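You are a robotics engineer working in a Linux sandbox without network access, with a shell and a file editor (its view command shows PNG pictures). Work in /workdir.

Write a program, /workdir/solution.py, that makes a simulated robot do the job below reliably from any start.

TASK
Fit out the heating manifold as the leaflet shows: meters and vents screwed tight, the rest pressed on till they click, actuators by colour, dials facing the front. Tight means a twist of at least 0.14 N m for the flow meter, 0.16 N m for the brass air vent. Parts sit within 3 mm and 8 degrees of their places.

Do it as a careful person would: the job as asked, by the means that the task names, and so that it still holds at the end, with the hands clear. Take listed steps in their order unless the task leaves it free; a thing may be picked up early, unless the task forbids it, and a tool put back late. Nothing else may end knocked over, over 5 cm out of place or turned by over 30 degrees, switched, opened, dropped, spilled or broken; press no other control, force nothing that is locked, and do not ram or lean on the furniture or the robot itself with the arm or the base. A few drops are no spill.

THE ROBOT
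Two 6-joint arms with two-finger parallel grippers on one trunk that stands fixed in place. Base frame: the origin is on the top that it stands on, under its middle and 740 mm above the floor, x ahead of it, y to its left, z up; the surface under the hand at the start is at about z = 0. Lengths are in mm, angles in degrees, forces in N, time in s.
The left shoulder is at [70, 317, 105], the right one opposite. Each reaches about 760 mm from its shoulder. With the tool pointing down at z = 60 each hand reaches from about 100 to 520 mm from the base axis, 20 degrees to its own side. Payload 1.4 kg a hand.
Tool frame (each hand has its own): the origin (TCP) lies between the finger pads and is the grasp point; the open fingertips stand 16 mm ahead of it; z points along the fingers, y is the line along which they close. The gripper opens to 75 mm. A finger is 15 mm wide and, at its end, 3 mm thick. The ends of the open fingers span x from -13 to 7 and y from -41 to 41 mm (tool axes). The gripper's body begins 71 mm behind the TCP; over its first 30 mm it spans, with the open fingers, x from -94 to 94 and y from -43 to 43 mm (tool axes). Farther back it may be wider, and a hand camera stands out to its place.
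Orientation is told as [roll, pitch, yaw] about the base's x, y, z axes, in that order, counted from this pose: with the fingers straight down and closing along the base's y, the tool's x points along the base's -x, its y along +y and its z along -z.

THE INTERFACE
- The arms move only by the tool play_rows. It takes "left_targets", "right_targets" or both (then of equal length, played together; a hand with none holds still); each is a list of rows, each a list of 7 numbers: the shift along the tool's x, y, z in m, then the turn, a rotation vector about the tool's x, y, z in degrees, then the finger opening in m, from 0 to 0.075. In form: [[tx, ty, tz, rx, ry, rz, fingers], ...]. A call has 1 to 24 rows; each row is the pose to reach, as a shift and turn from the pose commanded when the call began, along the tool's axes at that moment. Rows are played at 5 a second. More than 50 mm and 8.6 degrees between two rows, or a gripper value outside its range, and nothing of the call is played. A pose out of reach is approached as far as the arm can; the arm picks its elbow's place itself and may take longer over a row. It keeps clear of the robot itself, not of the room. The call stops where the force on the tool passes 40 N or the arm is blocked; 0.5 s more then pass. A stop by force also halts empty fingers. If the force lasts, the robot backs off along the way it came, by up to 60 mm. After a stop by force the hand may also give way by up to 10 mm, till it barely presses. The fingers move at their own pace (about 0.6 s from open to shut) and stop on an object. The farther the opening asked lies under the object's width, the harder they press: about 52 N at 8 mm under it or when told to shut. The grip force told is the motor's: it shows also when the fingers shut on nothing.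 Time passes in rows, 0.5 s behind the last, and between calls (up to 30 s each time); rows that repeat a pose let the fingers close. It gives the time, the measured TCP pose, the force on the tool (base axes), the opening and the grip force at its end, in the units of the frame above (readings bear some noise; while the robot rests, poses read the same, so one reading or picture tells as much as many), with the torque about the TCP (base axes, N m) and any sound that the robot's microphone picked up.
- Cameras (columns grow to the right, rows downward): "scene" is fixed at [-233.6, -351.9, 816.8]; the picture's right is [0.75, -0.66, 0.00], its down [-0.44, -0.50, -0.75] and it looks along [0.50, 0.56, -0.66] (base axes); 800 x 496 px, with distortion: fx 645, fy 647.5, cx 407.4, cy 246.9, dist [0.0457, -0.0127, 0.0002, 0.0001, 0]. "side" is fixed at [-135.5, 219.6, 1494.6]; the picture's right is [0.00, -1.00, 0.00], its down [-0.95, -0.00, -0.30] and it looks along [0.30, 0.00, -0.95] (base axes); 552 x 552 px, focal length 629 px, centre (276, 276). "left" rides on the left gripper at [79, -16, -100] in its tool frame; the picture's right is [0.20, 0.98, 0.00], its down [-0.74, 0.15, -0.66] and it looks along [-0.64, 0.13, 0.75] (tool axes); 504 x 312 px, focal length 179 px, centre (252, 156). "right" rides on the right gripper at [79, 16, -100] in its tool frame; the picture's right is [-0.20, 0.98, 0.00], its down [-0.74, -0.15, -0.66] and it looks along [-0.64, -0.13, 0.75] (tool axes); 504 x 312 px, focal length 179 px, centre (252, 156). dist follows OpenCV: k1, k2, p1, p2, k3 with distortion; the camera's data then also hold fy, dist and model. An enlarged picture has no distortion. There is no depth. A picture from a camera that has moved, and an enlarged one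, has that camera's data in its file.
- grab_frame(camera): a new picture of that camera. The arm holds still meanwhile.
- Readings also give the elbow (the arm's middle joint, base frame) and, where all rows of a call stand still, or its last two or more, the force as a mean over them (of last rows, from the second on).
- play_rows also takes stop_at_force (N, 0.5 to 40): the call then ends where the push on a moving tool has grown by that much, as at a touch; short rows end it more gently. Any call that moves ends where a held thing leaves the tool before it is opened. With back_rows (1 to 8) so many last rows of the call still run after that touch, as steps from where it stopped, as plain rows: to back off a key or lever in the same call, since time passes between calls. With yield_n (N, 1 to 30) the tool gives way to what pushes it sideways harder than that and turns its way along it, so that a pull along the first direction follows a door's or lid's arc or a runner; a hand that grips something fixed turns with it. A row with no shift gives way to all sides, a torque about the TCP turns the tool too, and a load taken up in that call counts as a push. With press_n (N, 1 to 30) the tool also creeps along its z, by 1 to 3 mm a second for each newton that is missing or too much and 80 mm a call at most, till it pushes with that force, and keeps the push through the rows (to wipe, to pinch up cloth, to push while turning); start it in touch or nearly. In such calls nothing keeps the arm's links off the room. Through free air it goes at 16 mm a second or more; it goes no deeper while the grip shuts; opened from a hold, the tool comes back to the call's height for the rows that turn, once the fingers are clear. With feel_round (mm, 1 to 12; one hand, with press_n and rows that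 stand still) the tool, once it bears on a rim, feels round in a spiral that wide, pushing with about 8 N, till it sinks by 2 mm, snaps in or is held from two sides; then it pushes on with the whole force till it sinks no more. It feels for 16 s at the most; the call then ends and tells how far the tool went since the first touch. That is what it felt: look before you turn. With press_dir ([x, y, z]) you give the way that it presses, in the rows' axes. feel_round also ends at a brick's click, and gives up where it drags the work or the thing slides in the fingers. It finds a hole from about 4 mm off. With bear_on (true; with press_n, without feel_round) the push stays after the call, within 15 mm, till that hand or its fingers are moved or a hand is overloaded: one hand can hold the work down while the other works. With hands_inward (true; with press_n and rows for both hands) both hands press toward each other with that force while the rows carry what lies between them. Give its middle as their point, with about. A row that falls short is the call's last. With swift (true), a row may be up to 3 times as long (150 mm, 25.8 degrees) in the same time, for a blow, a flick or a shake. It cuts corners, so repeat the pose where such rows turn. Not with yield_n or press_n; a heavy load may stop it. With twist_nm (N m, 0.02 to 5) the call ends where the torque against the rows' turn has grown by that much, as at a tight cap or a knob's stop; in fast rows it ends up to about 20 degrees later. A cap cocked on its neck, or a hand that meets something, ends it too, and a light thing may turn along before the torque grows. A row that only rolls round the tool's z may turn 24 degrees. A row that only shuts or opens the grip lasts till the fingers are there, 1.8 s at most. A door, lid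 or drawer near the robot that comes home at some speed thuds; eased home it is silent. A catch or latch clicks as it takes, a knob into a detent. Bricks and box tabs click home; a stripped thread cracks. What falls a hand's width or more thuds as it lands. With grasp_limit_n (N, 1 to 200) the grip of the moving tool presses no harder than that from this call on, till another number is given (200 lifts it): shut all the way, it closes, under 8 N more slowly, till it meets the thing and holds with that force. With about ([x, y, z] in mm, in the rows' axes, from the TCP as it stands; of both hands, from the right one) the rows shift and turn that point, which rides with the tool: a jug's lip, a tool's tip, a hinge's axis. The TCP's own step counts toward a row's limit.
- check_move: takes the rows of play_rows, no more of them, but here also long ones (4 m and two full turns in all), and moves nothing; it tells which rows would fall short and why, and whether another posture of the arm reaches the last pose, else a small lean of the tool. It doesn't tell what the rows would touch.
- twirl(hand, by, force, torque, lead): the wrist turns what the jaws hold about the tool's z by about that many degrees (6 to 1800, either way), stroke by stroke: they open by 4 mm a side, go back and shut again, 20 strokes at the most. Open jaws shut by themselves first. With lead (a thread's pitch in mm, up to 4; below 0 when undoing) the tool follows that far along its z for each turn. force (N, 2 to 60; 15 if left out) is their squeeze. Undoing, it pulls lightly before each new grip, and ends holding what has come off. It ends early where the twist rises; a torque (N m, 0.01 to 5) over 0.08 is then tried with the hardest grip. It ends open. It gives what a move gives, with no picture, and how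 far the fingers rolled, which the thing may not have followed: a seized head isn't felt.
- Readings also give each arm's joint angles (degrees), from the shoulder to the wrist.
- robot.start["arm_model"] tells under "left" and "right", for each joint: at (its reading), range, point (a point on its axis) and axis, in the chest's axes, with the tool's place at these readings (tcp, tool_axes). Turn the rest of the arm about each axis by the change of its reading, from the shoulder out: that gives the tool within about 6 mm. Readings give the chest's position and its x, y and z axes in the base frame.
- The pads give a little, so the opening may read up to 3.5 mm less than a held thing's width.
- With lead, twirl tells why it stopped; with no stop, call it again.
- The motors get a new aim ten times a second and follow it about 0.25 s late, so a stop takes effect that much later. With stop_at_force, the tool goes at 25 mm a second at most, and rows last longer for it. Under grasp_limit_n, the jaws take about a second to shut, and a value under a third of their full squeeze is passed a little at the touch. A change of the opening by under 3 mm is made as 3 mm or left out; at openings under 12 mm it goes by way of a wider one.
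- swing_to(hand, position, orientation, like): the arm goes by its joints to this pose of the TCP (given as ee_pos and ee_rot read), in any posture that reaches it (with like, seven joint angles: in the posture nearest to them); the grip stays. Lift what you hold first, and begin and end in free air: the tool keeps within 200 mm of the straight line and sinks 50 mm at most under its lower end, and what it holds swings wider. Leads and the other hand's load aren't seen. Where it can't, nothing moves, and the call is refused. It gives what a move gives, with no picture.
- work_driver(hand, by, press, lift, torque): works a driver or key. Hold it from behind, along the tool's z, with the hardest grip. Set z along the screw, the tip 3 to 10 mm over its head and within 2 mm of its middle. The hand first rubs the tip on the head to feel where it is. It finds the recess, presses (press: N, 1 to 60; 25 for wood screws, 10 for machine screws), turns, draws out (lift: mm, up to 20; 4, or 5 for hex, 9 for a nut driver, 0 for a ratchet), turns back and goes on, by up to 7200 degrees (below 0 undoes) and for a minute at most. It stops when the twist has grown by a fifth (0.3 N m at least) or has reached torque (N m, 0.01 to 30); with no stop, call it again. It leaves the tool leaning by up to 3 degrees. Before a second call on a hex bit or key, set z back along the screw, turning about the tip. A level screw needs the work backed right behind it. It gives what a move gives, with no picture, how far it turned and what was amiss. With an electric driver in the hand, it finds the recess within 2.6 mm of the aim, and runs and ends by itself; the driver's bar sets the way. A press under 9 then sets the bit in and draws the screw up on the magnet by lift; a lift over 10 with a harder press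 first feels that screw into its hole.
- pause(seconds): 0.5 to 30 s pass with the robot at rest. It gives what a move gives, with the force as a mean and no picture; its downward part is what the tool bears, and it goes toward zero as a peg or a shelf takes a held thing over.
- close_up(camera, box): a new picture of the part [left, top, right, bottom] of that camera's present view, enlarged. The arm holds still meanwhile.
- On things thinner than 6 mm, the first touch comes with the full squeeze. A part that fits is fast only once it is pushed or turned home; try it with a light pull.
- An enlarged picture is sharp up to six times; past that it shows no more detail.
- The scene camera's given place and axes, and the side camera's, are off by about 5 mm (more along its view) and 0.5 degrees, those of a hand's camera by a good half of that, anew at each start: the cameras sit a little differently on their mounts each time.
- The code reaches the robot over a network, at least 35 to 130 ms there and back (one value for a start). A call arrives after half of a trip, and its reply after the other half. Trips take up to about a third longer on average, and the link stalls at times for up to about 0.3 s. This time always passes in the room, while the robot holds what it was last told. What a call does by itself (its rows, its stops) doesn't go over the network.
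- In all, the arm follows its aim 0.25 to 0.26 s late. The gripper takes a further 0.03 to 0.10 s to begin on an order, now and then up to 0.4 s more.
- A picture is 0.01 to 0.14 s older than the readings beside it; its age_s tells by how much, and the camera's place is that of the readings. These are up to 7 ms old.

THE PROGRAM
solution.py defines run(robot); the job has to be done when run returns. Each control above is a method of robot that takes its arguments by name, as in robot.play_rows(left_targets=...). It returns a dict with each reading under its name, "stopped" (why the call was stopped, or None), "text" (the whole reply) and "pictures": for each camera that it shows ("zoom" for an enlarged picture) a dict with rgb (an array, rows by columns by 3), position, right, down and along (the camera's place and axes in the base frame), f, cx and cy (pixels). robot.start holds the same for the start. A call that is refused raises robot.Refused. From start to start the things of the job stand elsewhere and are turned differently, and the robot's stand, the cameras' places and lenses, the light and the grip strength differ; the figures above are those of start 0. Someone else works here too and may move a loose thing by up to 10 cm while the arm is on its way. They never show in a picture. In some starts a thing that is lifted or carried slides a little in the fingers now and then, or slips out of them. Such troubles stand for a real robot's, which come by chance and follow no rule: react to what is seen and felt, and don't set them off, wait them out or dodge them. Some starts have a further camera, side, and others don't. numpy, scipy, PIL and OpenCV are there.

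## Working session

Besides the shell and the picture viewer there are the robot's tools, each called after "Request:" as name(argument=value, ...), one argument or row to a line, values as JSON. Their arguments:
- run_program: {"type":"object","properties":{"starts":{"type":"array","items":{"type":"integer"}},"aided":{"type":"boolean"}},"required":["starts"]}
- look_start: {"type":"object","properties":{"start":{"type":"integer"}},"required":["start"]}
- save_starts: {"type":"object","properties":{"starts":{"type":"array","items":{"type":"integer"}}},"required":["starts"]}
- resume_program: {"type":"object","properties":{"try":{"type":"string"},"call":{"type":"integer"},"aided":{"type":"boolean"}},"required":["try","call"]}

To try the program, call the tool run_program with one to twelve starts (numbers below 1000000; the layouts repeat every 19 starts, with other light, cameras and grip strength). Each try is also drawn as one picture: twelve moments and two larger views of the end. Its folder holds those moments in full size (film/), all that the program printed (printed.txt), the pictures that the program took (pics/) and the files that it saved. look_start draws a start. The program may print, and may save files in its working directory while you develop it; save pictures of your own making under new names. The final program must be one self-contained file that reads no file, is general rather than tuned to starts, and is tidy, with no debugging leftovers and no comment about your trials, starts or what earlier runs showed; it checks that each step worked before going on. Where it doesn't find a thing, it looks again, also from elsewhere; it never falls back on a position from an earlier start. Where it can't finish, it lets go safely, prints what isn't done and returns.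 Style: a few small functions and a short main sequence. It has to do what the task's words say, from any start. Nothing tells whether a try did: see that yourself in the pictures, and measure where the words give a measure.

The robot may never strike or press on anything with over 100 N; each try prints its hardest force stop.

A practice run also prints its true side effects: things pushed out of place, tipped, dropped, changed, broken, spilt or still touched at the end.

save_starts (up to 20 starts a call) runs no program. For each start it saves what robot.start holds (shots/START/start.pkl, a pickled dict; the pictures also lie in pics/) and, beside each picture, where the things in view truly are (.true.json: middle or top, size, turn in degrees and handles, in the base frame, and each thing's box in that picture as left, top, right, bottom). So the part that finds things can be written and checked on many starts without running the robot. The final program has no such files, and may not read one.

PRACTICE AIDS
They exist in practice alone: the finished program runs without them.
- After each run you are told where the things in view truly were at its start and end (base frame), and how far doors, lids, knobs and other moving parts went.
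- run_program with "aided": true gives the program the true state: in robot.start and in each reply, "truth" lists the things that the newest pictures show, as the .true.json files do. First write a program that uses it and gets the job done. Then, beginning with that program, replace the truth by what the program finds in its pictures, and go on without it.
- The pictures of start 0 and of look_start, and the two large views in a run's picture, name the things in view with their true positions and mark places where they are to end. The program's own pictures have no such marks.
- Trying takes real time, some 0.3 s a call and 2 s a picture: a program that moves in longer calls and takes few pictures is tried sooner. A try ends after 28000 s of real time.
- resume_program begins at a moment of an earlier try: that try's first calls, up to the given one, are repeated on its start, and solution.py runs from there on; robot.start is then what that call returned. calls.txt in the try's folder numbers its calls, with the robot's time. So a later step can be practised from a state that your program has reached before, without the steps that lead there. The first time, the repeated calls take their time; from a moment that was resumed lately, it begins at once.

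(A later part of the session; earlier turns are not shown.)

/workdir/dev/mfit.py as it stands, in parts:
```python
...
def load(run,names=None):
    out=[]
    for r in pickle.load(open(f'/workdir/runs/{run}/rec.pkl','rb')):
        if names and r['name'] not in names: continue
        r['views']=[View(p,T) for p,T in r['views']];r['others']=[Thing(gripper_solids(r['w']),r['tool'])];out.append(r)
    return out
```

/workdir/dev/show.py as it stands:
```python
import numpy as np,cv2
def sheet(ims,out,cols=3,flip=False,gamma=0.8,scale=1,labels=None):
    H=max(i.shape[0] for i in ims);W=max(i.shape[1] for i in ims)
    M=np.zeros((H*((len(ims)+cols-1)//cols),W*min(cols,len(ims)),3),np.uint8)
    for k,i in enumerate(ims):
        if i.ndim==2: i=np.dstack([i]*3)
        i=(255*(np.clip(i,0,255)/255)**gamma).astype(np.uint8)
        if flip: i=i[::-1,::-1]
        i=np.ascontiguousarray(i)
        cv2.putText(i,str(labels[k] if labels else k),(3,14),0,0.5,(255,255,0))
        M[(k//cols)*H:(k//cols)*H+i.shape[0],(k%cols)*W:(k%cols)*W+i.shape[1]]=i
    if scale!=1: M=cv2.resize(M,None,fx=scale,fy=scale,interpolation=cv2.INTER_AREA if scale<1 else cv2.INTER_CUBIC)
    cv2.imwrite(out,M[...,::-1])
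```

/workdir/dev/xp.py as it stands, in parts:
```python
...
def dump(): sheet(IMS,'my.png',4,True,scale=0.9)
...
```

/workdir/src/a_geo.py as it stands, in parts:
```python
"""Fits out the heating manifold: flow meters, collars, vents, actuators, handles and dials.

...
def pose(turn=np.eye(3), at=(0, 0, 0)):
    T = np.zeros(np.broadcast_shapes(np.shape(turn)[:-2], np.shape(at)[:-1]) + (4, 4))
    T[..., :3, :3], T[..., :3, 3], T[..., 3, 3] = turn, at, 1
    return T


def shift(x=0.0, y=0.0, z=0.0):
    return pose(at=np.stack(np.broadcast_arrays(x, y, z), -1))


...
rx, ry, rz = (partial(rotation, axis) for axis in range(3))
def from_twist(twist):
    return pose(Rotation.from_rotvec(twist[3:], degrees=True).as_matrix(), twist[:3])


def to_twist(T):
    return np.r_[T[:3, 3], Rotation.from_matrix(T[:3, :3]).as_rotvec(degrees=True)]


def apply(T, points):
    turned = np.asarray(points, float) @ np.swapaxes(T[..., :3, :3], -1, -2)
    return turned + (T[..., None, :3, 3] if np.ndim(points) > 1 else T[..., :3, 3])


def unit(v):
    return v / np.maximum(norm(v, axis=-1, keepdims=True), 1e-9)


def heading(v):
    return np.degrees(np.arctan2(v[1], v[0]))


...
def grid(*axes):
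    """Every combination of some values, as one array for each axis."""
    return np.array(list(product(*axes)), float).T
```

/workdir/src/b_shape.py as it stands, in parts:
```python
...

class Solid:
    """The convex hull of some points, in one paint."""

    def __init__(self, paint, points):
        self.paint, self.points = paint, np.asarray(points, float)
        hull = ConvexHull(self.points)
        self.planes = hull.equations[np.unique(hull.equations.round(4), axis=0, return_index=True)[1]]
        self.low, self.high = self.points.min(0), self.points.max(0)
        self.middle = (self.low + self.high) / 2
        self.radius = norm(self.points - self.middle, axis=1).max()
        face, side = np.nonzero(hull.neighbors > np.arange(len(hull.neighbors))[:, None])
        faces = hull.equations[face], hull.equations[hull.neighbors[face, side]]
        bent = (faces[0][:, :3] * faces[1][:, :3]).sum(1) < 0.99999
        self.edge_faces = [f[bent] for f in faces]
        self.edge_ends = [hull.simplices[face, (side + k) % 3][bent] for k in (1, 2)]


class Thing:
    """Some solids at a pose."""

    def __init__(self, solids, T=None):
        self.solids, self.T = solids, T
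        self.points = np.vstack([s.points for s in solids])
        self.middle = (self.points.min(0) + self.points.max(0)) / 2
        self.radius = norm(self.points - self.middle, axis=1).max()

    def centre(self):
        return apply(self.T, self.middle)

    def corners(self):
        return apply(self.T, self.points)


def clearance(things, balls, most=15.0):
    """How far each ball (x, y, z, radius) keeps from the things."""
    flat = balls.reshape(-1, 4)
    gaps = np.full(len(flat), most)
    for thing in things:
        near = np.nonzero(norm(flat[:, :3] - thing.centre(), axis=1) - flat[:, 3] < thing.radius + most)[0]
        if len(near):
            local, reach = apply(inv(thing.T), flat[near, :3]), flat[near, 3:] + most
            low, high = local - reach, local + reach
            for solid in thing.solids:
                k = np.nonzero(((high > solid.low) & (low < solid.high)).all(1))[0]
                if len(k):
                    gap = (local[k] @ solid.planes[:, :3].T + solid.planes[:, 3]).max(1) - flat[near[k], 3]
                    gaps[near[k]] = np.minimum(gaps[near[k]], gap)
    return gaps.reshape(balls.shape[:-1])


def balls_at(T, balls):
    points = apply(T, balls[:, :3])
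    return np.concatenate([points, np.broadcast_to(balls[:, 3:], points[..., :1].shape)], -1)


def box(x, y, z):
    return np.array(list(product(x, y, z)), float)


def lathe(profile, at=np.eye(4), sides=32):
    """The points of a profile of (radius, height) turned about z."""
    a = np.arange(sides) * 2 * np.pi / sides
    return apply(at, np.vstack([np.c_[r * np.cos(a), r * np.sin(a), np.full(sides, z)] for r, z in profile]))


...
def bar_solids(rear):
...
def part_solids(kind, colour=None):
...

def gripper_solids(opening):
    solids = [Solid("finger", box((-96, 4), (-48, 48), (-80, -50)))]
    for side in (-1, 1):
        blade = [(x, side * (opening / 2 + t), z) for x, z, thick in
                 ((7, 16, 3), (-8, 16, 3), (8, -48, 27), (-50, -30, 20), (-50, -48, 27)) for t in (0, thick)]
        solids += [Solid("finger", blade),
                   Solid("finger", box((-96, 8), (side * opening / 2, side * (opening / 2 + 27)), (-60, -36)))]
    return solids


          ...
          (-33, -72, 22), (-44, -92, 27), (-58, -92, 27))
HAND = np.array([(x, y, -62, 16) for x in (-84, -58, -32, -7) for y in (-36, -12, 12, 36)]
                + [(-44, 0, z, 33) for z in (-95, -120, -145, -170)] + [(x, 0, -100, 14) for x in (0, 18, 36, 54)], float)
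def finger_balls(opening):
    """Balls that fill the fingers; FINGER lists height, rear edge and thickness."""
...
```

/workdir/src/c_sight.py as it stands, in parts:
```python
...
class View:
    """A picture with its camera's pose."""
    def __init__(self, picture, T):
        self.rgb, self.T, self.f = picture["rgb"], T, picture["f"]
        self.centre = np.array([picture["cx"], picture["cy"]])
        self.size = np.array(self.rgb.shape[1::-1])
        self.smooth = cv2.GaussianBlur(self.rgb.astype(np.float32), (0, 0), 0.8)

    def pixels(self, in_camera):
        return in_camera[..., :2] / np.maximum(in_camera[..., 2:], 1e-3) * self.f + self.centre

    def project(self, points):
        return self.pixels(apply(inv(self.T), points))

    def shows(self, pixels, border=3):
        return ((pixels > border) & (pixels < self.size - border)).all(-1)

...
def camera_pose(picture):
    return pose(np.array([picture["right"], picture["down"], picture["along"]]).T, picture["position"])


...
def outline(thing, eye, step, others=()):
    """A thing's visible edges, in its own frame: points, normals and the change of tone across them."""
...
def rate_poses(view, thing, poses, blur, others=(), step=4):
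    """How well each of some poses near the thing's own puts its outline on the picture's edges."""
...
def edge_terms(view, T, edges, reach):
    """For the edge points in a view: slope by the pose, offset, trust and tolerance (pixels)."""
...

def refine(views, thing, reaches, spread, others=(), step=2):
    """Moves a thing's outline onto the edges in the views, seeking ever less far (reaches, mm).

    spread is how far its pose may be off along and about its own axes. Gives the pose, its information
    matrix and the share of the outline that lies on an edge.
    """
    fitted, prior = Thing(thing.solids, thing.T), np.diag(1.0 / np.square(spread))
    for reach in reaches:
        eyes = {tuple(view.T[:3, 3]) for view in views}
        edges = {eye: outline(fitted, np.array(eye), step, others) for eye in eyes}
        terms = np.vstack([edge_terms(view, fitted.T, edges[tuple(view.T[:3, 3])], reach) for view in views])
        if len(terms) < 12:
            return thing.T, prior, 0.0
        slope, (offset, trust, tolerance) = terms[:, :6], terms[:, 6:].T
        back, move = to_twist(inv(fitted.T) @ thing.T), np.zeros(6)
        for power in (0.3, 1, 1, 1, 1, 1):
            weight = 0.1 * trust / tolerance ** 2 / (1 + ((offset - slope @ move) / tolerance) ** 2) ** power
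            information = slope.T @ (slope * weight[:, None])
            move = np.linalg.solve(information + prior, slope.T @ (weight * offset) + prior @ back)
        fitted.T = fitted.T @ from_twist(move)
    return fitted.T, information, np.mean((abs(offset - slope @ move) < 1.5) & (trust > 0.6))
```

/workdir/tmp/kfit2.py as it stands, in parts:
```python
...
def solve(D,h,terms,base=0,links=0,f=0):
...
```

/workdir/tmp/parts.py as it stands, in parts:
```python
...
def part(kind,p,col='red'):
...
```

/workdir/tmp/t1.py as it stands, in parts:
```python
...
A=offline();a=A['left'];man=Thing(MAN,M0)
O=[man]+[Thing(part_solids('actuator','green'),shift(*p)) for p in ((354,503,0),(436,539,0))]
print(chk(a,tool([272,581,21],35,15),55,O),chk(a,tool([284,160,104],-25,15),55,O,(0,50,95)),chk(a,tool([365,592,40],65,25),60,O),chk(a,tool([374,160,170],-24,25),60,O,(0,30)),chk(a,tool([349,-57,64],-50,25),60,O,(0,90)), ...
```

```bash
cd /workdir && mkdir -p old && cp -r src old/src1 && python - <<'E'
import re
p='src/b_shape.py';s=open(p).read()
a=s.index('def clearance(');b=s.index('def balls_at(')
s=s[:a]+'''def clearance(things, balls, most=15.0):
    """How far each set of balls (x, y, z, radius) keeps from the things, up to `most`."""
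    centres, radii = balls[..., :3].astype(np.float32), balls[..., 3].astype(np.float32)
    low, high = (centres - radii[..., None]).min(1) - most, (centres + radii[..., None]).max(1) + most
    gaps = np.full(len(balls), float(most))
    for thing in things:
        corners, back = thing.corners(), inv(thing.T).astype(np.float32)
        near = np.nonzero(((high > corners.min(0)) & (low < corners.max(0))).all(1))[0]
        local = centres[near] @ back[:3, :3].T + back[:3, 3]
        owner, k = np.nonzero(within(thing, local, radii[near] + most))
        owner, local, radius = near[owner], local[owner, k], radii[near[owner], k]
        for solid in thing.solids if len(k) else ():
            k = within(solid, local, radius + most)
            np.minimum.at(gaps, owner[k], (local[k] @ solid.planes[:, :3].T + solid.planes[:, 3]).max(1) - radius[k])
    return gaps


def within(body, points, margin):
    """Which points lie near the box round a solid or a thing."""
    return np.logical_and.reduce([abs(points[..., k] - body.middle[k]) < margin + body.half[k] for k in range(3)])


'''+s[b:]
s=s.replace('''class Solid:
    """The convex hull of some points, in one paint."""

    def __init__(self, paint, points):
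        self.paint, self.points = paint, np.asarray(points, float)
        hull = ConvexHull(self.points)
        self.planes = hull.equations[np.unique(hull.equations.round(4), axis=0, return_index=True)[1]]
        self.low, self.high = self.points.min(0), self.points.max(0)
        self.middle = (self.low + self.high) / 2
        self.radius = norm(self.points - self.middle, axis=1).max()
''','''class Body:
    """Some points, with the box and the ball round them."""

    def __init__(self, points):
        self.points = np.asarray(points, float)
        self.middle, self.half = (self.points.min(0) + self.points.max(0)) / 2, np.ptp(self.points, axis=0) / 2
        self.radius = norm(self.points - self.middle, axis=1).max()


class Solid(Body):
    """The convex hull of some points, in one paint."""

    def __init__(self, paint, points):
        super().__init__(points)
        self.paint, hull = paint, ConvexHull(self.points)
        self.planes = hull.equations[np.unique(hull.equations.round(4), axis=0, return_index=True)[1]]
''').replace('''class Thing:
    """Some solids at a pose."""

    def __init__(self, solids, T=None):
        self.solids, self.T = solids, T
        self.points = np.vstack([s.points for s in solids])
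        self.middle = (self.points.min(0) + self.points.max(0)) / 2
        self.radius = norm(self.points - self.middle, axis=1).max()
''','''class Thing(Body):
    """Some solids at a pose."""

    def __init__(self, solids, T=None):
        super().__init__(np.vstack([s.points for s in solids]))
        self.solids, self.T = solids, T
''').replace('''def box(x, y, z):''','''def block(x, y, z, T=np.eye(4)):
    return Thing([Solid("table", box(x, y, z))], T)


def box(x, y, z):''').replace("[(x, y, -62, 16) for","[(x, y, -76, 16) for")
s=s.replace('''def gripper_solids(''','''LEAFLET = [Solid("white", apply(ry(29), box((0, 1), (-210, 210), (0, 297))))]


def gripper_solids(''')
open(p,'w').write(s)

p='src/c_sight.py';s=open(p).read()
a=s.index('def refine(')
s=s[:a]+'''def refine(views, thing, reaches, spread, others=(), axes=np.eye(4), step=2):
    """Moves a thing's outline onto the edges in the views, seeking ever less far (reaches, mm).

    spread is how far the thing may be off along and about the axes. Gives its pose and the share of
    its outline that lies on an edge.
    """
    turn = axes[:3, :3].T @ thing.T[:3, :3]
    loose = np.block([[turn, np.radians(turn @ np.cross(np.eye(3), thing.middle).T)], [0 * turn, turn]])
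    fitted, prior = Thing(thing.solids, thing.T), loose.T @ np.diag(1.0 / np.square(spread)) @ loose
    for reach in reaches:
        eyes = {tuple(view.T[:3, 3]) for view in views}
        edges = {eye: outline(fitted, np.array(eye), step, others) for eye in eyes}
        terms = np.vstack([edge_terms(view, fitted.T, edges[tuple(view.T[:3, 3])], reach) for view in views])
        if len(terms) < 12:
            return thing.T, 0.0
        slope, (offset, trust, tolerance) = terms[:, :6], terms[:, 6:].T
        back, move = to_twist(inv(fitted.T) @ thing.T), np.zeros(6)
        for power in (0.3, 1, 1, 1, 1, 1):
            weight = 0.1 * trust / tolerance ** 2 / (1 + ((offset - slope @ move) / tolerance) ** 2) ** power
            move = np.linalg.solve(slope.T @ (slope * weight[:, None]) + prior, slope.T @ (weight * offset) + prior @ back)
        fitted.T = fitted.T @ from_twist(move)
    return fitted.T, np.mean((abs(offset - slope @ move) < 1.5) & (trust > 0.6))
'''
s=s.replace('''        self.rgb, self.T, self.f = picture["rgb"], T, picture["f"]
        self.centre = np.array([picture["cx"], picture["cy"]])
''','''        self.rgb, self.T, self.f = picture["rgb"], T, picture["f"]
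        self.centre, self.gripper = np.array([picture["cx"], picture["cy"]]), []
        if picture.get("dist") is not None:
            lens, plain = (np.array([[self.f, 0, picture["cx"]], [0, fy, picture["cy"]], [0, 0, 1]])
                           for fy in (picture.get("fy", self.f), self.f))
            self.rgb = cv2.undistort(self.rgb, lens, np.array(picture["dist"], float), None, plain)
''')
open(p,'w').write(s)
E
cat > src/d_arm.py <<'E'
from c_sight import *
# ---------------------------------------------------------------- the arms

DOWN = pose(np.diag([-1.0, 1, -1]))
LOWEST, HIGHEST = np.array([[-148, -88, 2, -88, 2, -118], [173, 118, 175, 88, 178, 118]])
STIFFNESS = np.array([80, 80, 80, 10, 10, 10]) * 1000.0
ERROR_SPREAD = np.array([15, 15, 15, 2, 2, 0.01] + [3] * 6 + [2, 2, 2, 0.3, 0.3, 0.3])
PARKED = np.array([0, -30, 85, 80, 90, 0.0])
WRIST = np.array([(0, 0, 0, 48), (55, 0, -74, 38)], float)
FOREARM = np.array([(x, 0, 55, 42) for x in (0, 50, 100, 150, 200)], float)
STAND = [Thing([Solid("dark", lathe([(57, 0), (57, 57)], sides=12))], np.eye(4)),
         Thing([Solid("dark", np.r_[lathe([(47, 0)], sides=12), lathe([(47, 700)], shift(-235), 12)])], np.eye(4))] + [
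    Thing([Solid("dark", box((-48, 48), (-116, 116), (0, 55))), Solid("dark", lathe([(50, 0), (50, 140)], sides=12))],
          shift(60, y)) for y in (-300, 300)]


class Setback(Exception):
    """A step did not work out and has to be tried anew."""


def links(side, q):
    """The frames of an arm's links and its tool, seen from its foot; side is 1 right and -1 left."""
    q = np.moveaxis(q, -1, 0)
    frames = [shift(z=105) @ rz(side * q[0])]
    for joint in (shift(20) @ ry(q[1]), shift(z=264) @ ry(q[2] - 90), shift(245, 0, 60) @ ry(q[3] - 90),
                  shift(z=-74) @ rx(side * (90 - q[4])), rz(-side * q[5]), shift(-44, 0, -166.3) @ DOWN):
        frames.append(frames[-1] @ joint)
    return frames


def solve_joints(side, T):
    """The joint angles that put the tool at T, seen from the arm's foot; NaN where it is too far."""
    x, y, z = np.moveaxis(apply(T, (-44, 0, -166.3)), -1, 0)
    azimuth = np.arctan2(y, x)
    M = rz(-np.degrees(azimuth)) @ T @ DOWN
    pitch, roll, yaw = (np.arctan2(M[..., 0, 2], M[..., 2, 2]), np.arcsin(np.clip(M[..., 1, 2], -1, 1)),
                        np.arctan2(M[..., 1, 0], M[..., 1, 1]))
    out, up = np.hypot(x, y) - 20 + 74 * np.sin(pitch), z - 105 + 74 * np.cos(pitch)
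    bend = (out ** 2 + up ** 2 - 264 ** 2 - 252.24 ** 2) / (2 * 264 * 252.24)
    bend = np.arccos(np.where(abs(bend) < 1, bend, np.nan))
    shoulder = np.arctan2(out, up) - np.arctan2(252.24 * np.sin(bend), 264 + 252.24 * np.cos(bend))
    elbow = bend + np.radians(13.76)
    wrist = (pitch - shoulder - elbow) % (2 * np.pi) - np.pi
    return np.degrees(np.stack([side * azimuth, shoulder, elbow, wrist, np.pi / 2 + side * roll, -side * yaw], -1))


def reserve(q):
    """How far a posture keeps from the joints' limits, the stretched elbow and the aligned wrist."""
    return np.nan_to_num(np.minimum(q - LOWEST - (0, 0, 22, 0, 8, 0), HIGHEST - q - (0, 0, 0, 0, 8, 0)).min(-1), nan=-99)


def between(A, B, mm=30, degrees=7):
    """Evenly spaced poses after A up to B."""
    twist = to_twist(inv(A) @ B)
    count = int(np.ceil(max(norm(twist[:3]) / mm, norm(twist[3:]) / degrees, 1)))
    return np.array([A @ from_twist(twist * k / count) for k in range(1, count + 1)])


class Arm:
    """One arm, whose poses are true ones.

    `error` holds how its foot, joints and camera differ from the readings, `local` what a close look
    has added to that, and `lead` how far its joints have to be aimed past their goal.
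    """

    def __init__(self, robot, name):
        self.robot, self.name, self.side = robot, name, 1 if name == "right" else -1
        self.foot = shift(60, -300 * self.side)
        self.error, self.local, self.lead = np.zeros(18), np.eye(4), np.zeros(6)
        self.opening, self.held, self.hold = 75.0, None, None
        self.take(robot.start)
        self.aim = self.q.copy()
        self.lens = robot.start["pictures"][name]
        self.mount = inv(self.as_read(self.q)) @ camera_pose(self.lens)

    def take(self, reply):
        turn = Rotation.from_euler("xyz", reply[self.name + "_ee_rot"], degrees=True).as_matrix()
        self.q = solve_joints(self.side, inv(self.foot) @ pose(turn, reply[self.name + "_ee_pos"]) @ DOWN)
        self.reply, self.width = reply, reply[self.name + "_width"]
        if self.held:
            self.held.T = self.tool() @ self.hold

    def heard(self, sound):
        return any(sound in line for line in self.reply["text"].splitlines() if "heard" in line)

    def as_read(self, q):
        return self.foot @ links(self.side, q)[-1]

    def base(self):
        return self.local @ self.foot @ from_twist(self.error[:6])

    def tool(self, q=None):
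        return self.base() @ links(self.side, (self.q if q is None else q) + self.error[6:12])[-1]

    def camera(self, q=None):
        return self.tool(q) @ self.mount @ from_twist(self.error[12:])

    def joints(self, T):
        """The joint readings at a true tool pose."""
        return solve_joints(self.side, inv(self.base()) @ T) - self.error[6:12]

    def hand(self, opening):
        return np.r_[finger_balls(opening), HAND, [(*self.mount[:3, 3], 19)]]

    def balls(self, q, opening, load=np.zeros((0, 4))):
        """Balls that fill the forearm, the wrist, the hand and its load in some postures."""
        frames = [self.base() @ F for F in links(self.side, q + self.error[6:12])]
        return np.concatenate([balls_at(frames[2], FOREARM), balls_at(frames[3], WRIST),
                               balls_at(frames[6], np.r_[self.hand(opening), load])], -2)

    def self_gaps(self, q, opening):
        """How far the hand keeps from the stand and the upper arm, by the readings, in some postures."""
        frames = [self.foot @ F for F in links(self.side, q)]
        hand = self.hand(opening)
        x, y, z = np.moveaxis(apply(inv(frames[1]) @ frames[6], hand[:, :3]), -1, 0)
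        from_arm = np.sqrt(x ** 2 + y ** 2 + (z - np.clip(z, 0, 264)) ** 2) - hand[:, 3] - 43
        return np.minimum(from_arm.min(1), clearance(STAND, balls_at(frames[6], hand), 25))

    def hull(self):
        """The room that the arm takes."""
        balls = np.r_[self.balls(self.q, 75), [(*apply(self.foot, (0, 0, 105)), 50)]]
        corners = balls[:, None, :3] + balls[:, None, 3:] * box((-1, 1), (-1, 1), (-1, 1))
        return Thing([Solid("dark", corners.reshape(-1, 3))], np.eye(4))

    def gripper(self):
        return Thing(gripper_solids(self.width), self.tool())

    def spaced(self, postures, mm=40, degrees=7.5):
        """These postures, the first one left out, with others between them where they lie far apart."""
        steps = []
        for a, b in zip(postures, postures[1:]):
            poses = self.as_read(np.linspace(a, b, 9))
            moves = np.array([to_twist(T) for T in inv(poses[:-1]) @ poses[1:]])
            count = 8 * max(norm(moves[:, :3], axis=1).max() / mm, norm(moves[:, 3:], axis=1).max() / degrees)
            steps += list(np.linspace(a, b, int(count) + 2)[1:])
        return np.array(steps)

    def play(self, postures, opening=None, **options):
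        """Goes through postures with the joints moving evenly; tells whether a stop that was asked for came."""
        if not np.isfinite(postures).all():
            raise Setback("a pose is out of reach")
        self.opening = self.opening if opening is None else opening
        steps = self.spaced([self.aim, *np.clip(postures, LOWEST + 0.5, HIGHEST - 0.5)])
        for batch in np.split(steps, range(24, len(steps), 24)):
            twists = [to_twist(T) for T in inv(self.as_read(self.aim)) @ self.as_read(batch)]
            rows = [[*twist[:3] / 1000, *twist[3:], self.opening / 1000] for twist in twists]
            self.take(self.robot.play_rows(**{self.name + "_targets": rows}, **options))
            self.aim, reply = batch[-1], self.reply
            if reply["stopped"] or "out of reach" in reply["text"]:
                self.rest()
                if reply["stopped"] and "twist_nm" in options and "twist" in reply["stopped"]:
                    return True
                raise Setback(reply["stopped"] or "a pose is out of reach")
        return False

    def rest(self):
        """Makes the commanded pose the one that the arm stands at."""
        self.take(self.robot.swing_to(hand=self.name, position=self.reply[self.name + "_ee_pos"],
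                                      orientation=self.reply[self.name + "_ee_rot"]))
        self.aim, self.lead = self.q.copy(), np.zeros(6)

    def line(self, T, mm=15, **options):
        """Moves the tool straight to T."""
        return self.play(self.joints(between(self.tool(self.aim - self.lead), T, mm)) + self.lead, **options)

    def grip(self, opening, force=200):
        self.play([self.aim], opening, grasp_limit_n=force)

    def view(self, picture):
        view = View(picture, self.camera())
        view.gripper = [self.gripper()]
        return view

    def look(self):
        return self.view(self.robot.grab_frame(camera=self.name)["pictures"][self.name])

    def zoom(self, points, margin=10):
        """An enlarged view of those of the points that are in sight."""
        whole = self.view(self.lens)
        pixels = whole.project(points)
        pixels = pixels[whole.shows(pixels)]
        if not len(pixels):
            return self.look()
        low, high = pixels.min(0) - margin, pixels.max(0) + margin
        size = whole.size * np.clip(((high - low) / whole.size).max(), 1 / 6, 1)
        corner = np.clip((low + high - size) / 2, 0, whole.size - size)
        box = [int(v) for v in (*corner, *(corner + size))]
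        return self.view(self.robot.close_up(camera=self.name, box=box)["pictures"]["zoom"])
E
grep -h -i "twist\|stopped" runs/01[23]_start0/calls.txt runs/01[23]_start0/printed.txt | cut -c1-260 | sort | uniq | tail -8; python - <<'E'
import pickle
for s in range(19):
    p=pickle.load(open(f'/workdir/shots/{s}/start.pkl','rb'))['pictures'];print(s,{k:(v['rgb'].shape[:2],round(v['f']),'dist' in v) for k,v in p.items()})
E
```

```text
16 stopped in row 3 (left hand): the torque grew by the amount asked; the commanded pose is now the measured one t=192.7 F=[-1.7, -0.2, -0.7] tq=[0.03, -0.03, -0.13] w=18.0 g=19.8 [ -0.6  -1.   -5.8   0.3   0.2 -12.9] ([285.0, 160.0, 121.0], -11.0, 0)
17 stopped in row 3 (left hand): the torque grew by the amount asked; the commanded pose is now the measured one t=198.2 F=[-0.2, 0.7, 0.7] tq=[-0.01, -0.03, -0.16] w=18.0 g=19.5 [ -0.6  -1.   -6.9   0.4   0.2 -13.7] ([285.0, 160.0, 121.0], -12.0, 0)
18 stopped in row 3 (left hand): the torque grew by the amount asked; the commanded pose is now the measured one t=204.4 F=[-0.6, -0.3, -0.4] tq=[0.03, -0.04, -0.15] w=18.0 g=19.7 [ -0.2  -1.3  -4.9  -0.2  -0.3 -13.7] ([285.0, 160.0, 121.0], -12.0, 0)
0 {'scene': ((496, 800), 645, True), 'right': ((312, 504), 179, False), 'left': ((312, 504), 179, False), 'side': ((552, 552), 629, False)}
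1 {'scene': ((496, 800), 615, True), 'right': ((312, 504), 179, False), 'left': ((312, 504), 179, False), 'side': ((552, 552), 758, False)}
2 {'scene': ((496, 800), 416, True), 'right': ((312, 504), 179, False), 'left': ((312, 504), 179, False), 'side': ((552, 552), 395, False)}
3 {'scene': ((496, 800), 614, True), 'right': ((312, 504), 179, False), 'left': ((312, 504), 179, False), 'side': ((552, 552), 578, False)}
4 {'scene': ((496, 800), 667, True), 'right': ((312, 504), 179, False), 'left': ((312, 504), 179, False), 'side': ((552, 552), 758, False)}
5 {'scene': ((496, 800), 447, True), 'right': ((312, 504), 179, False), 'left': ((312, 504), 179, False), 'side': ((552, 552), 615, False)}
6 {'scene': ((496, 800), 467, True), 'right': ((312, 504), 179, False), 'left': ((312, 504), 179, False), 'side': ((552, 552), 758, False)}
7 {'scene': ((496, 800), 503, True), 'right': ((312, 504), 179, False), 'left': ((312, 504), 179, False), 'side': ((552, 552), 758, False)}
8 {'scene': ((496, 800), 448, True), 'right': ((312, 504), 179, False), 'left': ((312, 504), 179, False), 'side': ((552, 552), 530, False)}
9 {'scene': ((496, 800), 432, True), 'right': ((312, 504), 179, False), 'left': ((312, 504), 179, False), 'side': ((552, 552), 758, False)}
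10 {'scene': ((496, 800), 389, True), 'right': ((312, 504), 179, False), 'left': ((312, 504), 179, False), 'side': ((552, 552), 687, False)}
11 {'scene': ((496, 800), 667, True), 'right': ((312, 504), 179, False), 'left': ((312, 504), 179, False), 'side': ((552, 552), 758, False)}
12 {'scene': ((496, 800), 453, True), 'right': ((312, 504), 179, False), 'left': ((312, 504), 179, False), 'side': ((552, 552), 758, False)}
13 {'scene': ((496, 800), 667, True), 'right': ((312, 504), 179, False), 'left': ((312, 504), 179, False), 'side': ((552, 552), 758, False)}
14 {'scene': ((496, 800), 511, True), 'right': ((312, 504), 179, False), 'left': ((312, 504), 179, False), 'side': ((552, 552), 758, False)}
15 {'scene': ((496, 800), 474, True), 'right': ((312, 504), 179, False), 'left': ((312, 504), 179, False), 'side': ((552, 552), 509, False)}
16 {'scene': ((496, 800), 630, True), 'right': ((312, 504), 179, False), 'left': ((312, 504), 179, False), 'side': ((552, 552), 758, False)}
17 {'scene': ((496, 800), 435, True), 'right': ((312, 504), 179, False), 'left': ((312, 504), 179, False), 'side': ((552, 552), 758, False)}
18 {'scene': ((496, 800), 422, True), 'right': ((312, 504), 179, False), 'left': ((312, 504), 179, False), 'side': ((552, 552), 758, False)}
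```

```bash
cd /workdir && sed -i 's/if reply\["stopped"\] and "twist_nm" in options and "twist" in reply\["stopped"\]:/if "torque grew" in str(reply["stopped"]):/' src/d_arm.py && cat > src/e_bench.py <<'E'
from d_arm import *
# ---------------------------------------------------------------- the bench

RNG = np.random.default_rng(0)
KIT = ([("meter", None)] * 4 + [("collar", None)] * 4 + [("vent", None)] * 2 + [("actuator", c) for c in ZONES]
       + [("handle", "red"), ("handle", "blue")] + [("dial", None)] * 2)
LANDMARKS = box((0, 90), (-160, -40, 80, 220), (50, 120))


class Part(Thing):
    """A part of the kit. Its pose is None while its place is unknown."""

    def __init__(self, kind, colour):
        super().__init__(part_solids(kind, colour))
        self.kind, self.colour, self.fitted = kind, colour, False
        self.name = f"{colour} {kind}" if colour else kind


class Bench:
    """All that is known of the workplace."""

    def __init__(self, robot):
        self.robot, self.arms = robot, [Arm(robot, name) for name in ("left", "right")]
        self.manifold, self.parts = Thing(bar_solids(0) + bar_solids(1)), [Part(*entry) for entry in KIT]
        self.table = block((-200, 900), (-1200, 1200), (-60, -5))
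        self.walls, self.fixtures, self.views = [], [], []
        self.unexplored = [block((-200, 900), (-1200, 1200), (-500, 160)), block((480, 900), (-1200, 1200), (0, 290))]

    def visible(self, *but):
        return [t for t in (self.manifold, *self.fixtures, *self.parts) if t.T is not None and t not in but]

    def obstacles(self, arm, *but):
        return [self.table, *self.walls, *self.unexplored, *self.visible(*but),
                *(other.hull() for other in self.arms if other is not arm)]

    def overview(self):
        picture = self.robot.grab_frame(camera="scene")["pictures"]["scene"]
        return View(picture, camera_pose(picture))

    def travel(self, arm, goal):
        """Takes an arm to a posture through free air."""
        arm.local, arm.lead = np.eye(4), np.zeros(6)
        load = balls_at(arm.hold, filling(arm.held)) if arm.held else np.zeros((0, 4))
        things, start, rise = self.obstacles(arm, arm.held), arm.aim, np.array([0, -1, 0, 0, 0, 0])
        routes = [[start + a * rise, goal + b * rise] for a, b in sorted(product((0, 10, 22, 36), repeat=2), key=sum)]
        routes += [[start + a * rise, (start + goal + PARKED * 2 * w) / (2 + 2 * w) + RNG.normal(0, 15, 6), goal + b * rise]
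                   for a, b, w in RNG.uniform(0, (30, 30, 1), (60, 3))]
        best, best_margin = None, -15
        for route in routes:
            route = np.clip(route, np.minimum(LOWEST + 3, np.minimum(start, goal)), np.maximum(HIGHEST - 3, goal))
            path = np.r_[[start], arm.spaced([start, *route, goal], 20, 6)]
            gaps = np.minimum(clearance(things, arm.balls(path, arm.opening, load), 30), arm.self_gaps(path, arm.opening) + 10)
            gone = np.r_[0, np.cumsum(norm(np.diff(arm.tool(path)[:, :3, 3], axis=0), axis=1))]
            margin = (gaps - np.minimum(np.minimum(gaps[0] + 0.15 * gone, gaps[-1] + 0.15 * (gone[-1] - gone)), 28)).min()
            if margin > best_margin:
                best, best_margin = route, margin
            if margin > -4:
                break
        if best is None:
            raise Setback("there is no free way")
        arm.play([*np.repeat(best, 2, 0), goal])

    def park(self, arm):
        self.travel(arm, PARKED)

    def lookouts(self, arm):
        """Postures high above the bench from which the hand camera looks down on it."""
        q = RNG.uniform((-85, -35, 25, -60, 45, -105), (85, 75, 150, 82, 135, 105), (6000, 6))
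        cameras = arm.camera(q)
        q = q[(cameras[:, 2, 2] < -0.45) & (cameras[:, 2, 3] > 200) & (cameras[:, 2, 3] < 420)]
        gaps = clearance(self.obstacles(arm), arm.balls(q, 75), 30)
        return q[(gaps >= 30) & (arm.self_gaps(q, 75) > 20)]


def filling(part):
    """Balls that fill a part, in its own frame."""
    if part.kind in ("handle", "dial"):
        return np.c_[part.points[::max(1, len(part.points) // 60)], np.ones(len(part.points))[::max(1, len(part.points) // 60)]]
    radius = part.half[0]
    return np.array([(0, 0, z, radius) for z in np.linspace(0.6 * radius, 2 * part.half[2] - 0.6 * radius, 4)])


def in_sight(arm, postures, points):
    """How near (1 at 250 mm) each posture's camera is to each point; 0 where it is outside the picture or behind the hand."""
    whole = arm.view(arm.lens)
    in_camera = apply(inv(arm.camera(postures)), points)
    pixels = whole.pixels(in_camera)
    u, v = np.moveaxis(pixels - whole.centre, -1, 0)
    free = whole.shows(pixels, 25) & (in_camera[..., 2] > 50) & (v < -15 + 0.45 * abs(u))
    return free * np.minimum(250 / norm(in_camera, axis=-1), 1)


def find_manifold(bench):
    view, manifold, best = bench.overview(), bench.manifold, (-1, None)
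    for middle in range(-375, 376, 150):
        manifold.T = shift(290, middle)
        x, y, yaw = grid(range(210, 380, 5), range(middle - 75, middle + 75, 5), range(-12, 13, 3))
        poses = shift(x, y) @ rz(yaw)
        scores = rate_poses(view, manifold, poses, 1.5, step=6)
        best = max(best, (scores.max(), poses[scores.argmax()]), key=lambda b: b[0])
    manifold.T = best[1]
    T, _ = refine([view], manifold, [6, 4, 3], [10, 10, 0.5, 0.05, 0.05, 3])
    manifold.T = shift(*T[:2, 3]) @ rz(heading(T[:3, 0]))
    bench.walls = [block((430, 900), (-1500, 900), (0, 900), manifold.T), block((-900, 900), (670, 1100), (0, 900), manifold.T)]
    print("manifold", round(best[0], 2), round(_, 2), manifold.T[:2, 3])  # DBG
    return view


def sight_manifold(bench, view, doubt):
    """The camera's pose as the manifold in a view tells it, or None; the view's own may be `doubt` degrees off."""
    seen = Thing(bench.manifold.solids, bench.manifold.T)
    angles = np.arange(-doubt, doubt + 0.1, 1)
    a, b, c = grid(angles, angles, angles[::3])
    poses = view.T @ rx(a) @ ry(b) @ rz(c) @ inv(view.T) @ seen.T
    seen.T = poses[rate_poses(view, seen, poses, 3, view.gripper).argmax()]
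    T, support = refine([view], seen, [12, 10, 8, 6, 4, 3, 2], [30] * 3 + [6] * 3, view.gripper, step=4)
    print("  sight", round(support, 2), to_twist(inv(view.T) @ bench.manifold.T @ inv(T) @ view.T))  # DBG
    return bench.manifold.T @ inv(T) @ view.T if support > 0.45 else None


def fit_error(arm, postures, cameras, points):
    """Sets the arm's error so that its camera is at the poses found."""
    goal = apply(inv(cameras), points)

    def misfit(error):
        arm.error = error
        now = apply(inv(arm.camera(postures)), points)
        return np.r_[(unit(now) - unit(goal)).ravel() * 200, error / ERROR_SPREAD]

    arm.error = least_squares(misfit, arm.error, loss="soft_l1", x_scale=ERROR_SPREAD).x
    print("  fit", np.sqrt((misfit(arm.error)[:-18].reshape(len(postures), -1) ** 2).mean(1)).round(2))  # DBG


def calibrate(bench, arm, count=10):
    """Looks at the manifold from postures that differ widely, to learn how the arm differs from its readings."""
    points, pool = apply(bench.manifold.T, LANDMARKS), bench.lookouts(arm)
    worth = in_sight(arm, pool, points).mean(1)
    pool, worth = pool[worth > 0.6 * worth.max()], worth[worth > 0.6 * worth.max()]
    looks, postures, cameras, novelty = [], [], [], np.full(len(pool), 300.0)
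    while len(postures) < count and len(looks) < 2 * count:
        q = pool[(novelty * worth).argmax()]
        novelty = np.minimum(novelty, norm((pool - q) * (1, 1.5, 1, 1, 1, 0.5), axis=1))
        bench.travel(arm, q)
        looks.append((arm.look(), arm.q))
        camera = sight_manifold(bench, looks[-1][0], 12 if len(postures) < 3 else 6)
        if camera is not None:
            postures.append(arm.q)
            cameras.append(camera)
            fit_error(arm, np.array(postures), np.array(cameras), points)
    for view, q in looks:
        view.T, view.gripper[0].T = arm.camera(q), arm.tool(q)
        bench.views.append(view)
    return len(postures) >= count // 2
E
cat > dev/x1.py <<'E'
import sys,pickle,time
sys.path[:0]=['/workdir/src','/workdir/dev']
from e_bench import *
np.set_printoptions(precision=1,suppress=True,linewidth=200)
def run(robot):
    t0=time.process_time()
    b=Bench(robot);ov=find_manifold(b)
    truth={}
    g=robot.grab_frame
    def grab(**k):
        r=g(**k)
        for t in r.get('truth',[]): truth[(t['name'],tuple(t['centre']))]=t
        return r
    class R:
        def __getattr__(s,n): return grab if n=='grab_frame' else getattr(robot,n)
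    for a in b.arms: a.robot=R()
    for a in b.arms: b.park(a)
    ov2=b.overview()
    x,y=grid(range(-270,420,30),range(-520,640,30));cells=apply(b.manifold.T,np.c_[x,y,0*x+10]);cells=cells[cells[:,0]>0]
    cover=np.zeros(len(cells));ok=[]
    for a in b.arms:
        ok.append(calibrate(b,a));b.park(a)
    for a in b.arms:
        pool=b.lookouts(a);S=in_sight(a,pool,cells)**2
        mine=(cells[:,1]*a.side<60)
        for k in range(7):
            j=(S*mine*np.exp(-3*cover)).sum(1).argmax();cover+=S[j]
            b.travel(a,pool[j]);b.views.append(a.look())
        b.park(a)
    for v in b.views+[ov,ov2]: v.smooth=None
    pickle.dump(dict(views=b.views,ov=[ov,ov2],M=b.manifold.T,err=[a.error for a in b.arms],truth=list(truth.values()),mount=[a.mount for a in b.arms]),open('survey.pkl','wb'))
    print('\n'*3,ok,'cpu',round(time.process_time()-t0),'t',b.arms[1].reply['time'],len(b.views),len(truth))
    for a in b.arms: print(a.error)
E
cat > solution.py <<'E'
import sys;sys.path[:0]=['/workdir/dev']
from x1 import run
E
python - <<'E'
import sys,pickle,time
sys.path[:0]=['/workdir/src','/workdir/dev']
from e_bench import *
from show import sheet
class R:
    start=pickle.load(open('/workdir/shots/9/start.pkl','rb'))
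    def grab_frame(camera): return R.start
t=time.time();b=Bench(R);find_manifold(b);print(time.time()-t)
for a in b.arms:
    a.play=lambda p,**k:print(np.round(p))
    t=time.time();b.park(a);a.q=a.aim=PARKED;print(time.time()-t,a.tool()[:3,3])
for a in b.arms:
    t=time.time();p=b.lookouts(a);w=in_sight(a,p,apply(b.manifold.T,LANDMARKS)).mean(1);print(len(p),w.max(),(w>.6*w.max()).sum(),time.time()-t)
ims=[]
for h in('left','right'):
    im=R.start['pictures'][h]['rgb'].copy();v,u=np.mgrid[-156:156,-252:252];im[abs(v+15-0.45*abs(u))<1]=255;ims.append(im)
sheet(ims,'tmp/a.png',2)
E
```

```text
manifold 0.73 0.98 [ 280.65110765 -265.03573006]
1.8365936279296875
[[  0.  25.  74.  82.  89.   1.]
 [  0.  25.  74.  82.  89.   1.]
 [  0. -30.  85.  80.  90.   0.]
 [  0. -30.  85.  80.  90.   0.]
 [  0. -30.  85.  80.  90.   0.]]
0.0065767765045166016 [253.08272582 300.         322.27559827]
[[-58.   2. 103.  75.  91. -58.]
 [-58.   2. 103.  75.  91. -58.]
 [  0. -30.  85.  80.  90.   0.]
 [  0. -30.  85.  80.  90.   0.]
 [  0. -30.  85.  80.  90.   0.]]
0.007112264633178711 [ 253.08272582 -300.          322.27559827]
13 0.6719947069204606 4 0.02628326416015625
40 0.5376970802254556 9 0.026044607162475586
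```

View /workdir/tmp/a.png

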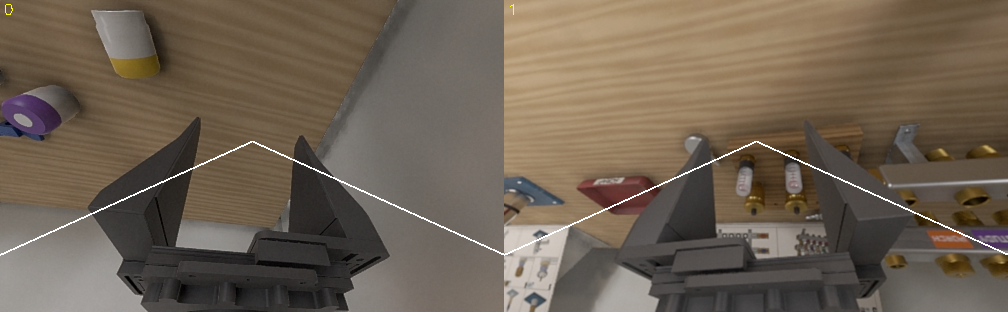

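```bash
cd /workdir && python - <<'E'
p='src/e_bench.py';s=open(p).read()
s=s.replace("(v < -15 + 0.45 * abs(u))","(v < np.maximum(-40, 0.75 * abs(u) - 85))")
s=s.replace('''        q = RNG.uniform((-85, -35, 25, -60, 45, -105), (85, 75, 150, 82, 135, 105), (6000, 6))
        cameras = arm.camera(q)
        q = q[(cameras[:, 2, 2] < -0.45) & (cameras[:, 2, 3] > 200) & (cameras[:, 2, 3] < 420)]
''','''        q = RNG.uniform((-95, -45, 25, -20, 40, -108), (95, 60, 150, 83, 140, 108), (80000, 6))
        cameras = arm.camera(q)
        q = q[(cameras[:, 2, 2] < -0.2) & (cameras[:, 2, 3] > 200) & (cameras[:, 2, 3] < 400)][:8000]
''')
s=s.replace('''        self.walls, self.fixtures, self.views = [], [], []
        self.unexplored = [block((-200, 900), (-1200, 1200), (-500, 160)), block((480, 900), (-1200, 1200), (0, 290))]
''','''        self.walls, self.unexplored, self.fixtures, self.views = [], [], [], []
''')
s=s.replace('''    print("manifold",''','''    bench.unexplored = [block((-900, 900), (-1500, 1500), (-500, 160)), block((200, 900), (-1500, 20), (-500, 270), manifold.T)]
    print("manifold",''')
open(p,'w').write(s)
E
python - <<'E'
import sys,pickle,time
sys.path[:0]=['/workdir/src','/workdir/dev']
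from e_bench import *
for s in (9,1,4):
  class R:
    start=pickle.load(open(f'/workdir/shots/{s}/start.pkl','rb'))
    def grab_frame(camera): return R.start
  t=time.time();b=Bench(R);find_manifold(b)
  for a in b.arms:
    a.play=lambda p,**k:print(np.round(p[0]))
    t=time.time();b.park(a);a.q=a.aim=PARKED
  for a in b.arms:
    t=time.time();p=b.lookouts(a);w=in_sight(a,p,apply(b.manifold.T,LANDMARKS)).mean(1);k=w>.6*w.max();print(len(p),w.max(),k.sum(),time.time()-t,p[k].min(0).round(),p[k].max(0).round())
E
```

```text
manifold 0.73 0.98 [ 280.65110765 -265.03573006]
[ 0. 25. 74. 82. 89.  1.]
[-58.   2. 103.  75.  91. -58.]
785 0.6310321182200694 58 0.5056405067443848 [  20.  -19.   34.    1.   40. -106.] [ 91.  42. 117.  83. 136. 103.]
2041 0.6938898833339748 31 0.4386708736419678 [-30. -43.  67.  54.  46. -74.] [ 74.  12. 115.  83. 136.  88.]
manifold 0.74 0.9 [274.72461122 344.02834906]
[-59.   2.  99.  79.  90. -59.]
[ 0. 26. 74. 81. 89.  1.]
2059 0.6858319589617639 42 0.5052776336669922 [ -89.  -42.   72.   57.   53. -106.] [ 64.   8. 120.  83. 130. 106.]
1870 0.5850208456098888 90 0.37708044052124023 [  20.  -44.   27.  -19.   41. -107.] [ 95.  42. 149.  83. 128. 104.]
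manifold 0.45 0.69 [303.85968593 -33.23134086]
[ 0. 25. 76. 80. 89.  1.]
[ 0. 26. 74. 82. 90.  1.]
1816 0.6459619710924877 82 0.5051083564758301 [  -6.  -40.   28.   34.   41. -108.] [ 91.  38. 121.  83. 137.  89.]
1933 0.6754162892464289 60 0.4215552806854248 [ -16.  -44.   49.   39.   41. -105.] [ 94.  28. 118.  83. 137.  97.]
```

```bash
cd /workdir && sed -i 's/0.6 \* worth.max()/0.5 * worth.max()/g' src/e_bench.py
```

```text
(no output)
```

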